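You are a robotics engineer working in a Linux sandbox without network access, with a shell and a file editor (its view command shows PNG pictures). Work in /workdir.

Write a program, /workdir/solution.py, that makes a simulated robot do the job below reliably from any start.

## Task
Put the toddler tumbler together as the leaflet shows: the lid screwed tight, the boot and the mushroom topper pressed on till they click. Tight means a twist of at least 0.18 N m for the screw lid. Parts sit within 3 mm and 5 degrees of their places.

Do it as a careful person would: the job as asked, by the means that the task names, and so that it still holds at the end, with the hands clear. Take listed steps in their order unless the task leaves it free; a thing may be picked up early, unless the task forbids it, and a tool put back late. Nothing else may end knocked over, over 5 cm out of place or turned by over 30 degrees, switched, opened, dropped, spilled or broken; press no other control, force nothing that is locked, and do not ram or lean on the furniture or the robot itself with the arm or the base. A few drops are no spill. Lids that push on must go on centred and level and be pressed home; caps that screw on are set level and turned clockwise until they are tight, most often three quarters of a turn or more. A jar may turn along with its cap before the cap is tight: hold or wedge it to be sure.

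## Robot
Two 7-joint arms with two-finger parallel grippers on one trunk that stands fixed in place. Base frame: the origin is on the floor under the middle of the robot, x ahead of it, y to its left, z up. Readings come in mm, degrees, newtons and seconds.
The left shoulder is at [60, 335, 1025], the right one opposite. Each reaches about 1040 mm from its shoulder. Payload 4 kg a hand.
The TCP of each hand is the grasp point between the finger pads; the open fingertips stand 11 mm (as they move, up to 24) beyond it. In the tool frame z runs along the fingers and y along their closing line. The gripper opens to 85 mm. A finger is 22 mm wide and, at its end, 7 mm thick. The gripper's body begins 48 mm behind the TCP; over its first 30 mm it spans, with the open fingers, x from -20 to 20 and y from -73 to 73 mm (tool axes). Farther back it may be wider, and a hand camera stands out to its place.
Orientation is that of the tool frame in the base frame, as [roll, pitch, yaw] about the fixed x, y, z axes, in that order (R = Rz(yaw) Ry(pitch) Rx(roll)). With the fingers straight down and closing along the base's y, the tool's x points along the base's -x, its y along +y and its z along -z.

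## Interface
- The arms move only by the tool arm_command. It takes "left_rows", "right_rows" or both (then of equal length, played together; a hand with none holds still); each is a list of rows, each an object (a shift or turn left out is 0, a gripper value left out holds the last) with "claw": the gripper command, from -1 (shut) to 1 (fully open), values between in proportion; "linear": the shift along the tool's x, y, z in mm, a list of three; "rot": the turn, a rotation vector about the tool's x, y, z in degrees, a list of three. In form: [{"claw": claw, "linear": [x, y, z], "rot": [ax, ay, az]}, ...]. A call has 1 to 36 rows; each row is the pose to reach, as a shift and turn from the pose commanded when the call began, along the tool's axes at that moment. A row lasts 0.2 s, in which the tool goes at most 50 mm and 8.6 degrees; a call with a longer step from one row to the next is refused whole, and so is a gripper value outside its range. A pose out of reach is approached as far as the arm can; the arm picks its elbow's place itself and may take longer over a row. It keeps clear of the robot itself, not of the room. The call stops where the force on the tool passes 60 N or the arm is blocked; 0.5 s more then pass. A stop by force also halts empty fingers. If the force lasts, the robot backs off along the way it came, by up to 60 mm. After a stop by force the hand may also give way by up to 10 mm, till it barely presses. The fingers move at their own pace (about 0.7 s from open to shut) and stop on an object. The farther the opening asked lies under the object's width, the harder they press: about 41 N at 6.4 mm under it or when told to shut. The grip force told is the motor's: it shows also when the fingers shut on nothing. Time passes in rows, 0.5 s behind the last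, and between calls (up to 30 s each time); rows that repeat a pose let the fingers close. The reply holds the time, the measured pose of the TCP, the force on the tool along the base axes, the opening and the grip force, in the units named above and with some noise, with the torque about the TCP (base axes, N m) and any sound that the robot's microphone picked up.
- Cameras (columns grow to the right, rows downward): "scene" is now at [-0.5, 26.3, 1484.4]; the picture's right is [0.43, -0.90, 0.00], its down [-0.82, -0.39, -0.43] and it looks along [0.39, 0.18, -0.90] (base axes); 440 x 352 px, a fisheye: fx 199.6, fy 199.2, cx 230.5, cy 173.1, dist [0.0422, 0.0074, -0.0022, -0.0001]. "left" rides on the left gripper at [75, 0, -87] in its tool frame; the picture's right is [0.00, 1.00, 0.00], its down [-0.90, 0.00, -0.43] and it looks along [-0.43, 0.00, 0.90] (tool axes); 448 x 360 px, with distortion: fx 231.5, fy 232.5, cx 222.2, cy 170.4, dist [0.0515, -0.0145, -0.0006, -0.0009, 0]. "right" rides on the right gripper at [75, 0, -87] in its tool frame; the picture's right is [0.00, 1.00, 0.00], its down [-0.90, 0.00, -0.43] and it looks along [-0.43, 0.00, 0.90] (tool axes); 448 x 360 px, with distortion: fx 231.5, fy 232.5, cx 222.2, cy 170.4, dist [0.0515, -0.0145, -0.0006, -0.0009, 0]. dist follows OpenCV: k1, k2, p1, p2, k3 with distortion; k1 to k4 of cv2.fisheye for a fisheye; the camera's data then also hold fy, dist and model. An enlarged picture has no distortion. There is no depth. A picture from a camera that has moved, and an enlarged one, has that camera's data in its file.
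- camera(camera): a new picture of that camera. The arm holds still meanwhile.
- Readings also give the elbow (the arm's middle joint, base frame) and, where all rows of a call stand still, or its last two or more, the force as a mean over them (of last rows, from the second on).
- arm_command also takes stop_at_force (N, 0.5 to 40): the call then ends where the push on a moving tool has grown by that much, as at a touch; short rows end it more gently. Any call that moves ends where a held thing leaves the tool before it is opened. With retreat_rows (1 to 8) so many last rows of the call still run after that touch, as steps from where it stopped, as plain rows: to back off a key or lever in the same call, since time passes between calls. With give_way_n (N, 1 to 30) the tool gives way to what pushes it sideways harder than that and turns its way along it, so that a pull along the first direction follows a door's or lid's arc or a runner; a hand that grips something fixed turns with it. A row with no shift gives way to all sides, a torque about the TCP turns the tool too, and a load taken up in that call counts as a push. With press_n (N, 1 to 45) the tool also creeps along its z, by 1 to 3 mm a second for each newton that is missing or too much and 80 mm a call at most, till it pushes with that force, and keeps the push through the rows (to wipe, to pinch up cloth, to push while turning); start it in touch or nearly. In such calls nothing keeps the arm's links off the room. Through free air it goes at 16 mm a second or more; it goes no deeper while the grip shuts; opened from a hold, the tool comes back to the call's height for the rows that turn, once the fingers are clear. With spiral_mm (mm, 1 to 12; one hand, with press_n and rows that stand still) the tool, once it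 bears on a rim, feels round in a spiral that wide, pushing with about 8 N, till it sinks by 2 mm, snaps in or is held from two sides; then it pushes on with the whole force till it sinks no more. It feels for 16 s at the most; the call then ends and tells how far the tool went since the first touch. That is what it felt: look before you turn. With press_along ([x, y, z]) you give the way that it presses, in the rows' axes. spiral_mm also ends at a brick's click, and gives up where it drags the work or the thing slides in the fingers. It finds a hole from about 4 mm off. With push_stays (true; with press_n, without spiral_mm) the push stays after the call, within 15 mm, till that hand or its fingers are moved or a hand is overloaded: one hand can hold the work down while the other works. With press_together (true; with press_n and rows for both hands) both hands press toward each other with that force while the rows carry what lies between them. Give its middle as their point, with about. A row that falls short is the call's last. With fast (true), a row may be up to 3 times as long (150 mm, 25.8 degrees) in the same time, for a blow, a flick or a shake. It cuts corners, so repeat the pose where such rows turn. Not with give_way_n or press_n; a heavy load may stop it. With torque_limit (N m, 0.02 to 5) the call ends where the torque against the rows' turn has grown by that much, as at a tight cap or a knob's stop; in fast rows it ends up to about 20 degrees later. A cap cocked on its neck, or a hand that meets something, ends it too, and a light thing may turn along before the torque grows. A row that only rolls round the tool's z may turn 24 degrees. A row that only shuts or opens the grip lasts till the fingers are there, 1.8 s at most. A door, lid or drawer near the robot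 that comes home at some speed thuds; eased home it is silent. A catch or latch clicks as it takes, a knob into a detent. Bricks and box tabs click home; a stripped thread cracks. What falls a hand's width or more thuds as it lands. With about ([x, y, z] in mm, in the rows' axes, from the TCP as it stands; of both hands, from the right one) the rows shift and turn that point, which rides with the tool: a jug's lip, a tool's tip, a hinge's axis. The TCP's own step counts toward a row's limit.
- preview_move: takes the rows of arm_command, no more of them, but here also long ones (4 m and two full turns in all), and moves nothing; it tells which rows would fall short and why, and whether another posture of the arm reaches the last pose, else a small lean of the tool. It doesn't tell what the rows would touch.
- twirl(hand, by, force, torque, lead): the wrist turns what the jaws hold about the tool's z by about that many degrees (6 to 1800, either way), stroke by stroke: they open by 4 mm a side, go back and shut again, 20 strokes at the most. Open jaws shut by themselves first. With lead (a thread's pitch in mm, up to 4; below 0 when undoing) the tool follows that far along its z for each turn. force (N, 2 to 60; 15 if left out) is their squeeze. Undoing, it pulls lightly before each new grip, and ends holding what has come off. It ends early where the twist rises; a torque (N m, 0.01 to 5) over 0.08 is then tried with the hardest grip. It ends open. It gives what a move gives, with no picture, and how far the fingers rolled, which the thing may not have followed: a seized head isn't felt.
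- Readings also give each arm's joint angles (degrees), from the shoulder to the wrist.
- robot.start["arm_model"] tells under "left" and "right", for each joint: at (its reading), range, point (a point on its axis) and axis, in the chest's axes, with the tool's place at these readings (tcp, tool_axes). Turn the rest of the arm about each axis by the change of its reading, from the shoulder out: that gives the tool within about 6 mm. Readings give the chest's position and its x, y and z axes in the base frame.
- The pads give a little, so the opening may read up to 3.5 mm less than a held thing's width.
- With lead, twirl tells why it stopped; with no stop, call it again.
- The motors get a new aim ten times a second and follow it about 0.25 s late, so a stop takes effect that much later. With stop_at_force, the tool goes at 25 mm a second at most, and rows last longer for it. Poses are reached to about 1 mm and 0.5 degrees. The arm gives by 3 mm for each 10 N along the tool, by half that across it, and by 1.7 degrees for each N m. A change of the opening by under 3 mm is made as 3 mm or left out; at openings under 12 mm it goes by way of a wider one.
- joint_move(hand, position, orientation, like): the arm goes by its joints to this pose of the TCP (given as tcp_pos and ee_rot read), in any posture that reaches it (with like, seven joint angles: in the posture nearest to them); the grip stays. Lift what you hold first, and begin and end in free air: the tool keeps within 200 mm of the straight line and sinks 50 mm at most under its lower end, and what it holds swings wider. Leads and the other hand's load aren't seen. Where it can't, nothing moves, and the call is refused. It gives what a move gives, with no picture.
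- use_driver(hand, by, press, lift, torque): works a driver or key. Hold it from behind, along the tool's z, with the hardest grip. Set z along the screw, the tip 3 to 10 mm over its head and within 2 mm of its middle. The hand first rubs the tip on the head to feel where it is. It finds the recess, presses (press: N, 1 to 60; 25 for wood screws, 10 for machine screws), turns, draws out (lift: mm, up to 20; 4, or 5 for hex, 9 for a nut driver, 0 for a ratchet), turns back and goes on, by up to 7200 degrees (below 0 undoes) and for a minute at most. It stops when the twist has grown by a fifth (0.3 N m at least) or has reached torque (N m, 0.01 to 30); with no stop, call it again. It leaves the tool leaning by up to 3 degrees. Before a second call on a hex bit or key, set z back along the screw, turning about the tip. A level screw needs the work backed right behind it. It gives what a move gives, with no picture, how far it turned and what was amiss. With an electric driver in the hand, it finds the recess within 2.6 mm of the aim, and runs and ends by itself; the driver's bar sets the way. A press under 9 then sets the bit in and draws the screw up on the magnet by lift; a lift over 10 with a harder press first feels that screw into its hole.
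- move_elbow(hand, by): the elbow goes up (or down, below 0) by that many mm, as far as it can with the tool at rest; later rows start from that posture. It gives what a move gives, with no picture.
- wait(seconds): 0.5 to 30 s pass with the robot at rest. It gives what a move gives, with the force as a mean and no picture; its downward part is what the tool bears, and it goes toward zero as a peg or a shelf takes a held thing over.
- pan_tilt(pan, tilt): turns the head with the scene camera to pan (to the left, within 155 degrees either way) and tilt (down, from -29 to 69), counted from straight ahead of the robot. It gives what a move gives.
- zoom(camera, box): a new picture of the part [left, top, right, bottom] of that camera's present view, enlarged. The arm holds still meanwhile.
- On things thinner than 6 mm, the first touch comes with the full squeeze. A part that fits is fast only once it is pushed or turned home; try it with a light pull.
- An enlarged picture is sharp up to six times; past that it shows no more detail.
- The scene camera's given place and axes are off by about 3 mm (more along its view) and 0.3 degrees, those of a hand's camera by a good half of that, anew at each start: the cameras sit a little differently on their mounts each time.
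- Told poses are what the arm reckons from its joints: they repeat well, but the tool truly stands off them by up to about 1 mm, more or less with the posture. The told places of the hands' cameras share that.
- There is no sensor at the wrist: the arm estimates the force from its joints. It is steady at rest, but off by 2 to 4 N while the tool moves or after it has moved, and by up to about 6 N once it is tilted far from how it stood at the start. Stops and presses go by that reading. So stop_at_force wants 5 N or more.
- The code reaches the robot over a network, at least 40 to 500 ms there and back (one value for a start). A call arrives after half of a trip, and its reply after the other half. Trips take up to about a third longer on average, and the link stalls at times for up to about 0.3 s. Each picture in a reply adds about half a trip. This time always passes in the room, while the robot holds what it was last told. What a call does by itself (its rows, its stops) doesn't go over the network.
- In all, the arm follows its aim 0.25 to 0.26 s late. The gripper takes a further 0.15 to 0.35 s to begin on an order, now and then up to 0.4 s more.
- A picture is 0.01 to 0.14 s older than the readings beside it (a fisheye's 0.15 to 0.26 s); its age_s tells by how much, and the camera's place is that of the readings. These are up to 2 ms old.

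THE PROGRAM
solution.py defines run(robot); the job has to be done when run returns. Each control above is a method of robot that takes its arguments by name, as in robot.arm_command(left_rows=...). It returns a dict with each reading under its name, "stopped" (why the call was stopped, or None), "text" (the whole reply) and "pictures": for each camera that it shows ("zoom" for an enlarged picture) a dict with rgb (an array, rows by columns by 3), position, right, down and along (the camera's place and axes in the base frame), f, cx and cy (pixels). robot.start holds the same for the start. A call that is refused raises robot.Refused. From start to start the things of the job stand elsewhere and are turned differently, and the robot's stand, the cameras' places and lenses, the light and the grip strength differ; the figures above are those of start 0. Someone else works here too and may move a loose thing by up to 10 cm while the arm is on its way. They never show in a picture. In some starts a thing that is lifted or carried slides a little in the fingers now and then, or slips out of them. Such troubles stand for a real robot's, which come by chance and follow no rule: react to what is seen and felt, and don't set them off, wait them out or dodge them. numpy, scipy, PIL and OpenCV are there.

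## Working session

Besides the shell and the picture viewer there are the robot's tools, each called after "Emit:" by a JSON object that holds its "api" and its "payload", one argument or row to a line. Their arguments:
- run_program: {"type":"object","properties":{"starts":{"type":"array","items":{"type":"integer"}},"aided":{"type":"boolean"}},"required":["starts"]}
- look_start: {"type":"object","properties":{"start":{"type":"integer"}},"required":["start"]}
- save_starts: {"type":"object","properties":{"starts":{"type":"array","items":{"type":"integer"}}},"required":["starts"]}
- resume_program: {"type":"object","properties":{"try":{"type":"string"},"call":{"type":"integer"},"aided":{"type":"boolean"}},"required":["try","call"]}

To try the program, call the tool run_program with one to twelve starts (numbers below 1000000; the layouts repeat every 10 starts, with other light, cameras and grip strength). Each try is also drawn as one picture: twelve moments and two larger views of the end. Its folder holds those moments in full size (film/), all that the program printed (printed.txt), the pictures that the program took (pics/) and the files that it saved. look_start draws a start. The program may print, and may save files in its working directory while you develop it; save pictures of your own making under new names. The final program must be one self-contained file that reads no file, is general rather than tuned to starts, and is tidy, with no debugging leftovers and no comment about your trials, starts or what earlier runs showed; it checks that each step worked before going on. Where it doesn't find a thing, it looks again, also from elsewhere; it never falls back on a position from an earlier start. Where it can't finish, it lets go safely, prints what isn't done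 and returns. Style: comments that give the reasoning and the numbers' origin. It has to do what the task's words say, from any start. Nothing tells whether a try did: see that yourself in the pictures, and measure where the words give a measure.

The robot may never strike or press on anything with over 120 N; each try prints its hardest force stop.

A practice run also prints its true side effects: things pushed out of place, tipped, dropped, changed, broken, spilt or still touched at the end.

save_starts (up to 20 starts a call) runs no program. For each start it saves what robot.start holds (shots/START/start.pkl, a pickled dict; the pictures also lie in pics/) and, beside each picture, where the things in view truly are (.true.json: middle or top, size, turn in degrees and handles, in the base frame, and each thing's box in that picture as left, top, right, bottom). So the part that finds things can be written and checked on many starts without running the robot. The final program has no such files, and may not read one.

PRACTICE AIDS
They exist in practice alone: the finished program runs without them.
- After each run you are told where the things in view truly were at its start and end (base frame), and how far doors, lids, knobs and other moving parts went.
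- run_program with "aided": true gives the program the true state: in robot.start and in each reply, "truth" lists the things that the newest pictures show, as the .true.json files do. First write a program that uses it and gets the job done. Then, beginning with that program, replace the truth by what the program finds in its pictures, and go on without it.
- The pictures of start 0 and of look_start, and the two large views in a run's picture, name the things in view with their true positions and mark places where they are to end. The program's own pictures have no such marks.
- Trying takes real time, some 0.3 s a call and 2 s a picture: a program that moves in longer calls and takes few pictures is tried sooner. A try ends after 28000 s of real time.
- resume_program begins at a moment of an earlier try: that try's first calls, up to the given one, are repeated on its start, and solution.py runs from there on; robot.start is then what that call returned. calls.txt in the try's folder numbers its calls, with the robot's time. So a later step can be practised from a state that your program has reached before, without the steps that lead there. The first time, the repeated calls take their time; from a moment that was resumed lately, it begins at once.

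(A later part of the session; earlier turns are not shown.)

```bash
cd /workdir && grep -n ">screw" -A70 runs/021_start1/log.txt | cut -c1-210 | head -90; grep -n ">press" -A22 runs/021_start0/log.txt | cut -c1-230 | tail -30
```

```text
196: >screw t=234.0 #134
197-      #135 237.1 joint l dev3  p[329.5, 479.7, 1079.7] F[-0.4, -1.2, -1.4] T-0.4/0.44 op74.8/0.1 
198-      #136 240.6 joint r dev1  p[843.4, -189.9, 1236.5] F[3.2, 2.1, 2.8] T0.11/-0.35 op85.2/0.0 
199-      #137 243.9 joint r dev1  p[669.8, -587.0, 1200.6] F[2.1, 1.5, 0.8] T-0.28/-0.37 op85.2/0.1 
200-      #138 247.3 joint r dev3  p[329.4, -480.1, 1080.1] F[1.4, -0.5, -0.2] T-0.15/-0.46 op85.2/0.1 
201-      #139 250.8 joint r dev1  p[586.9, -476.3, 942.7] F[-0.4, 0.8, 0.6] T0.11/-0.37 op85.2/0.1 
202-      #140 254.2 joint r dev1  p[705.1, -190.2, 832.2] F[1.5, 0.6, 1.9] T0.23/-0.43 op85.2/0.0 
203-      #141 257.6 joint r dev2  p[538.0, 97.7, 840.7] F[5.0, -0.3, 4.0] T0.73/-0.43 op85.2/0.0 
204-      #142 258.5 joint r dev2  p[538.1, 97.6, 826.8] F[4.6, 0.9, 6.0] T0.75/-0.43 op85.2/0.0 
205-  >recentre right tumbler t=258.5 #142
206-    v20 tumbler mid [570.89 174.04 811.29] tilt 0.8 moved [ 2.75  0.17 -0.  ] rot [-0. -0.  0.] seen [[147.34, 0.7]] TRUE [569.0, 173.0, 812.0] tilt 0 yaw 90.0
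207-      #144 260.1 arm_c r claw70  p[538.2, 97.5, 827.2] F[4.5, 0.8, 6.1] T0.76/-0.43 op70.4/0.0 
208-      #145 264.7 arm_c r x20 {'stop_at_force': 9} p[569.6, 167.4, 820.7] F[3.3, -0.9, 4.5] T0.58/-0.43 op70.0/0.0 
209-      #146 266.6 arm_c r claw0  p[569.2, 167.3, 821.2] F[3.9, 0.4, 4.2] T0.61/-0.43 op58.0/45.7 
210-      #147 269.9 joint l dev1  p[570.9, 173.2, 936.2] F[-0.3, -1.1, -1.7] T-0.36/0.6 op74.8/0.0 
211-  >recentre left lid t=269.9 #147
212-    v21 lid mid [570.68 173.08 886.37] tilt 0.2 moved [-1.03 -0.68  0.03] rot [0. 0. 0.] seen [[479.5, 0.91]] TRUE [572.0, 172.0, 887.0] tilt 1 yaw -68.0
213-      #149 271.4 arm_c l claw68  p[570.8, 173.0, 936.1] F[-0.2, -1.0, -1.7] T-0.39/0.58 op67.7/0.0 
214-      #150 273.1 arm_c l x5  p[570.4, 172.9, 894.5] F[0.0, -0.8, -0.5] T-0.2/0.6 op67.7/0.0 
215-      #151 274.3 arm_c l claw54  p[570.8, 173.1, 894.9] F[0.3, -0.5, -0.2] T-0.2/0.59 op56.8/17.5 
216-      #152 276.8 arm_c l x9 {'torque_limit': 0.7} p[570.8, 173.2, 894.1] F[3.8, -0.6, 0.6] T-0.12/0.59 op56.8/17.2 
217-      #153 278.0 arm_c l claw68  p[570.3, 173.2, 893.7] F[1.7, -0.5, 0.4] T-0.16/0.45 op68.0/0.1 
218-      #154 279.7 arm_c l x5  p[570.8, 172.4, 893.8] F[0.9, -0.2, -0.6] T-0.29/0.42 op68.0/0.1 
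219-      #155 280.6 arm_c l x1 {'stop_at_force': 10} p[570.7, 173.8, 893.3] F[0.4, 0.0, -0.6] T-0.31/0.42 op68.0/0.1 
220-      #156 281.4 arm_c l x1 {'stop_at_force': 10} p[570.7, 173.8, 893.2] F[0.5, 0.0, -0.6] T-0.31/0.43 op68.0/0.1 
221-      #157 282.3 arm_c l x1 {'stop_at_force': 10} p[570.7, 173.8, 893.3] F[0.5, -0.1, -0.6] T-0.31/0.43 op68.0/0.1 
222-      #158 283.5 arm_c l claw54  p[570.8, 173.9, 893.5] F[0.6, 0.1, -0.8] T-0.3/0.45 op56.8/16.8 
223-      #159 285.9 arm_c l x9 {'torque_limit': 0.7} p[571.6, 173.6, 892.7] F[3.8, -0.5, -1.1] T-0.28/0.63 op56.8/16.9 
224-      #160 287.2 arm_c l claw68  p[571.1, 173.8, 892.7] F[1.2, 0.0, -0.1] T-0.37/0.67 op68.0/0.0 
225-      #161 289.3 arm_c l x5  p[570.4, 172.7, 892.9] F[-0.8, 0.1, -0.7] T-0.33/0.64 op68.0/0.0 
226-      #162 290.1 arm_c l x1 {'stop_at_force': 10} p[570.7, 173.3, 892.8] F[-0.5, 0.6, -1.4] T-0.23/0.64 op68.0/0.2 
227-      #163 291.6 arm_c l claw54  p[571.2, 173.7, 892.9] F[0.2, 1.8, -1.2] T-0.16/0.62 op56.8/17.4 
228-      #164 294.0 arm_c l x9 {'torque_limit': 0.7} p[571.4, 173.1, 892.0] F[3.8, 0.6, -1.7] T-0.06/0.63 op56.8/17.5 
229-      #165 295.2 arm_c l claw68  p[571.1, 173.1, 891.9] F[1.1, 0.2, -1.1] T-0.02/0.57 op68.0/0.1 
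230-      #166 297.2 arm_c l x5  p[570.3, 173.7, 891.9] F[0.2, -2.4, -2.0] T-0.5/0.61 op68.0/0.0 
231-      #167 298.1 arm_c l x1 {'stop_at_force': 10} p[570.5, 171.9, 892.1] F[-0.4, -1.8, -2.0] T-0.36/0.6 op68.0/0.0 
232-      #168 298.9 arm_c l x1 {'stop_at_force': 10} p[570.4, 174.3, 892.0] F[0.5, -0.8, -2.4] T-0.31/0.58 op68.0/0.1 
233-      #169 299.7 arm_c l x1 {'stop_at_force': 10} p[570.6, 173.0, 891.9] F[0.8, -0.7, -2.0] T-0.31/0.57 op68.0/0.0 
234-      #170 301.0 arm_c l claw54  p[571.1, 173.0, 892.2] F[0.8, -0.2, -1.7] T-0.34/0.64 op56.8/16.9 
235-      #171 303.4 arm_c l x9 {'torque_limit': 0.7} p[571.5, 172.8, 891.5] F[1.7, 0.3, -1.2] T-0.27/0.69 op56.8/16.8 
236-      #172 304.6 arm_c l claw68  p[571.2, 172.7, 891.3] F[0.5, 0.1, -1.6] T-0.23/0.63 op68.0/0.0 
237-      #173 306.8 arm_c l x5  p[570.2, 173.1, 891.6] F[0.5, -2.0, -0.6] T-0.58/0.65 op68.0/0.1 
238-      #174 308.4 arm_c l claw54  p[570.7, 173.6, 891.5] F[0.2, -1.4, -0.4] T-0.46/0.69 op56.8/17.4 
239-      #175 311.3 arm_c l x9 {'torque_limit': 0.7} p[571.4, 173.6, 890.5] F[2.5, 1.0, -1.4] T-0.37/0.78 op56.8/17.0 
240-      #176 312.5 arm_c l claw68  p[570.0, 173.5, 890.6] F[0.6, 0.7, -1.4] T-0.33/0.77 op68.0/0.2 
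241-      #177 314.7 arm_c l x5  p[571.2, 172.9, 890.7] F[1.0, 0.6, -1.3] T-0.37/0.76 op68.0/0.1 
242-      #178 315.9 arm_c l claw54  p[571.3, 173.2, 890.6] F[0.7, 0.7, -1.6] T-0.32/0.79 op56.8/17.5 
243-      #179 318.4 arm_c l x9 {'torque_limit': 0.7} p[571.7, 173.0, 889.8] F[0.2, -0.6, -1.0] T-0.23/0.75 op56.8/17.2 
244-      #180 319.6 arm_c l claw68  p[571.7, 173.0, 889.8] F[0.2, -0.4, -1.2] T-0.24/0.81 op68.0/0.1 
245-      #181 321.8 arm_c l x5  p[570.2, 173.0, 889.3] F[-0.1, 0.7, -1.2] T-0.24/0.82 op68.0/0.0 
246-      #182 322.6 arm_c l x1 {'stop_at_force': 10} p[570.1, 173.2, 890.6] F[0.4, -0.1, -1.4] T-0.22/0.79 op68.0/0.0 
247-      #183 324.1 arm_c l claw54  p[570.8, 173.5, 890.9] F[0.8, 0.5, 1.0] T-0.17/0.77 op56.8/17.4 
248-      #184 326.5 arm_c l x9 {'torque_limit': 0.7} p[571.1, 173.5, 890.1] F[4.3, 0.2, 0.7] T-0.19/0.81 op56.8/17.8 
249-      #185 328.6 arm_c l claw68  p[571.5, 173.4, 890.0] F[0.5, 0.8, -1.7] T-0.25/0.77 op68.0/0.1 
250-      #186 330.7 arm_c l x5  p[569.5, 173.0, 888.5] F[0.8, -0.1, 0.7] T-0.36/0.74 op68.0/0.1 
251-      #187 331.5 arm_c l x1 {'stop_at_force': 10} p[570.4, 173.1, 889.2] F[0.6, -0.9, 0.4] T-0.37/0.77 op68.0/0.0 
252-      #188 333.0 arm_c l claw54  p[571.0, 173.4, 888.5] F[0.7, -1.2, 1.7] T-0.29/0.71 op56.8/16.8 
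253-      #189 335.6 arm_c l x9 {'torque_limit': 0.7} p[571.3, 173.5, 887.7] F[0.7, -0.2, -1.6] T-0.23/0.8 op56.8/17.6 
254-      #190 336.9 arm_c l claw68  p[571.3, 173.5, 887.8] F[0.9, 0.2, -1.5] T-0.32/0.83 op68.0/0.1 
255-      #191 339.1 arm_c l x5  p[570.8, 172.8, 888.4] F[2.1, -0.9, -0.6] T-0.24/0.82 op68.0/0.2 
256-      #192 340.4 arm_c l claw54  p[570.9, 172.9, 888.3] F[2.4, -0.4, -0.3] T-0.33/0.9 op56.8/16.9 
257-      #193 344.4 arm_c l x9 {'torque_limit': 0.7} p[571.7, 173.7, 888.4] F[2.9, -0.5, 1.3] T0.14/0.13 op56.8/16.4 
258-      #194 345.6 arm_c l claw68  p[570.7, 173.1, 887.5] F[0.9, -1.0, -0.7] T-0.25/0.59 op68.0/0.0 
259-      #195 347.8 arm_c l x5  p[570.7, 172.8, 888.1] F[0.2, -0.3, -0.6] T-0.34/0.58 op68.0/0.0 
260-      #196 349.1 arm_c l claw53  p[570.9, 173.0, 888.2] F[0.5, 0.7, 1.5] T-0.38/0.59 op56.8/17.5 
261-      #197 350.7 arm_c l x3 {'torque_limit': 0.7} p[570.8, 173.8, 887.7] F[3.3, 2.7, -0.2] T-0.07/0.1 op56.8/18.6 
262-      #198 352.0 arm_c l claw68  p[570.0, 172.8, 887.5] F[2.0, -0.4, -0.8] T-0.25/0.43 op68.0/0.1 
263-      #199 353.0 arm_c l x2  p[570.9, 173.6, 886.9] F[0.5, -0.9, -2.3] T-0.24/0.44 op68.0/0.0 
264-      #200 354.5 arm_c l claw54  p[570.7, 173.0, 887.8] F[-0.1, -0.6, -2.5] T-0.15/0.37 op56.8/17.7 
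265-      #201 358.5 arm_c l x9 {'torque_limit': 0.7} p[572.0, 173.9, 887.1] F[4.0, -0.2, -1.7] T0.36/0.06 op56.8/18.7 
266-      #202 359.8 arm_c l claw68  p[571.0, 173.7, 887.3] F[0.8, 0.3, -2.0] T-0.15/0.41 op68.0/0.0 
169-      #117 204.8 arm_c l x8 {'press_n': 20} p[581.4, 30.7, 902.9] F[-2.2, 1.6, 20.5] T0.02/-0.18 op37.5/2.8  heard: snap
170-      #118 206.0 arm_c l x3  p[580.0, 29.9, 937.2] F[-0.6, 0.0, 0.5] T-0.01/-0.2 op36.9/0.0 
171-<step cpu 3.5
172-      #119 209.3 joint l dev6  p[329.7, 479.6, 1080.2] F[0.8, -2.4, -0.1] T0.04/-0.18 op36.9/0.1 
173->step ring t=209.3 #119
174- >survey t=209.3 #119
175-    leaflet [932, 179, 873] | stand [637, 432, 784] e[1, -1, 0] | holder [635, -86, 763] e[1, 0, 0] | ring [707, 514, 757] e[0, 0, 0] | topper [762, 92, 753] e[-1, 0, 0] | straw [635, -86, 840] e[1, 0, 0] | lid [657, 124, 757]
176- >fetch ring 60.893561880378684 t=209.3 #122
177-  >plan ring 60.893561880378684 t=209.3 #122
--
470: >press topper t=563.8 #334
471-      #335 567.3 joint l dev4  p[329.5, 480.2, 1080.2] F[1.4, -2.1, 0.4] T0.11/-0.05 op47.1/0.0 
472-      #336 571.4 joint r dev0  p[692.4, -513.4, 1116.9] F[-3.9, -1.8, -0.8] T0.32/0.18 op26.4/0.1 
473-      #337 575.4 joint r dev3  p[329.8, -480.0, 1080.3] F[-1.5, -1.0, -0.5] T0.15/0.05 op26.4/0.2 
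474-      #338 579.1 joint l dev0  p[582.3, 27.9, 1021.1] F[1.4, -1.2, 0.3] T-0.02/0.18 op47.1/0.0 
475-  >recentre left topper t=579.1 #338
476-    v42 topper mid [580.7   28.24 938.24] tilt 0.4 moved [-1.18  0.92 -0.01] rot [0. 0. 0.] seen [[89.15, 0.93]] TRUE [582.0, 29.0, 939.0] tilt 0 yaw -42.0
477-      #340 580.9 arm_c l claw0  p[582.4, 28.0, 1020.8] F[1.8, -0.7, -1.1] T-0.02/0.17 op0.0/25.1 
478-      #341 583.0 arm_c l x8 {'stop_at_force': 10} p[581.0, 27.7, 984.6] F[0.0, -0.2, 2.0] T0.19/0.19 op0.0/25.3 
479-      #342 583.8 arm_c l x1 {'stop_at_force': 10} p[580.8, 28.7, 984.5] F[0.7, 0.6, 2.3] T0.16/0.18 op0.0/25.7 
480-  >lower left t=583.8 #342
481-      #343 585.6 arm_c l x6 {'stop_at_force': 7} p[580.9, 27.9, 976.0] F[1.4, 0.7, 6.0] T-0.01/0.2 op0.0/31.1 
482-      #344 587.8 arm_c l x8 {'press_n': 20} p[581.9, 27.5, 975.5] F[-0.3, 0.5, 20.5] T-0.01/0.19 op0.0/31.1 
483-      #345 589.9 arm_c l x8 {'press_n': 30} p[582.3, 27.0, 974.7] F[-2.0, 3.1, 31.0] T0.03/0.18 op0.0/30.4  heard: snap, pop
484-      #346 591.1 arm_c l x3  p[581.7, 28.3, 997.9] F[2.0, -1.3, 0.2] T0.09/0.19 op0.0/25.3 
485-<step cpu 5.7
486-      #347 594.5 joint l dev6  p[329.4, 479.7, 1080.4] F[1.7, -0.1, 0.4] T0.18/0.14 op0.0/25.2 
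487-PRINT done: ['boot', 'tumbler', 'ring', 'lid', 'straw', 'topper']
488-END boot [582.0, 28.0, 754.0] 0 | tumbler [582.0, 28.0, 812.0] 0 | ring [582.0, 28.0, 826.0] 0 | lid [582.0, 28.0, 881.0] 0 | straw [582.0, 28.0, 842.0] 0 | topper [582.0, 28.0, 938.0] 0
489-real 681 cpu 40 sim 594.5 calls 347
```

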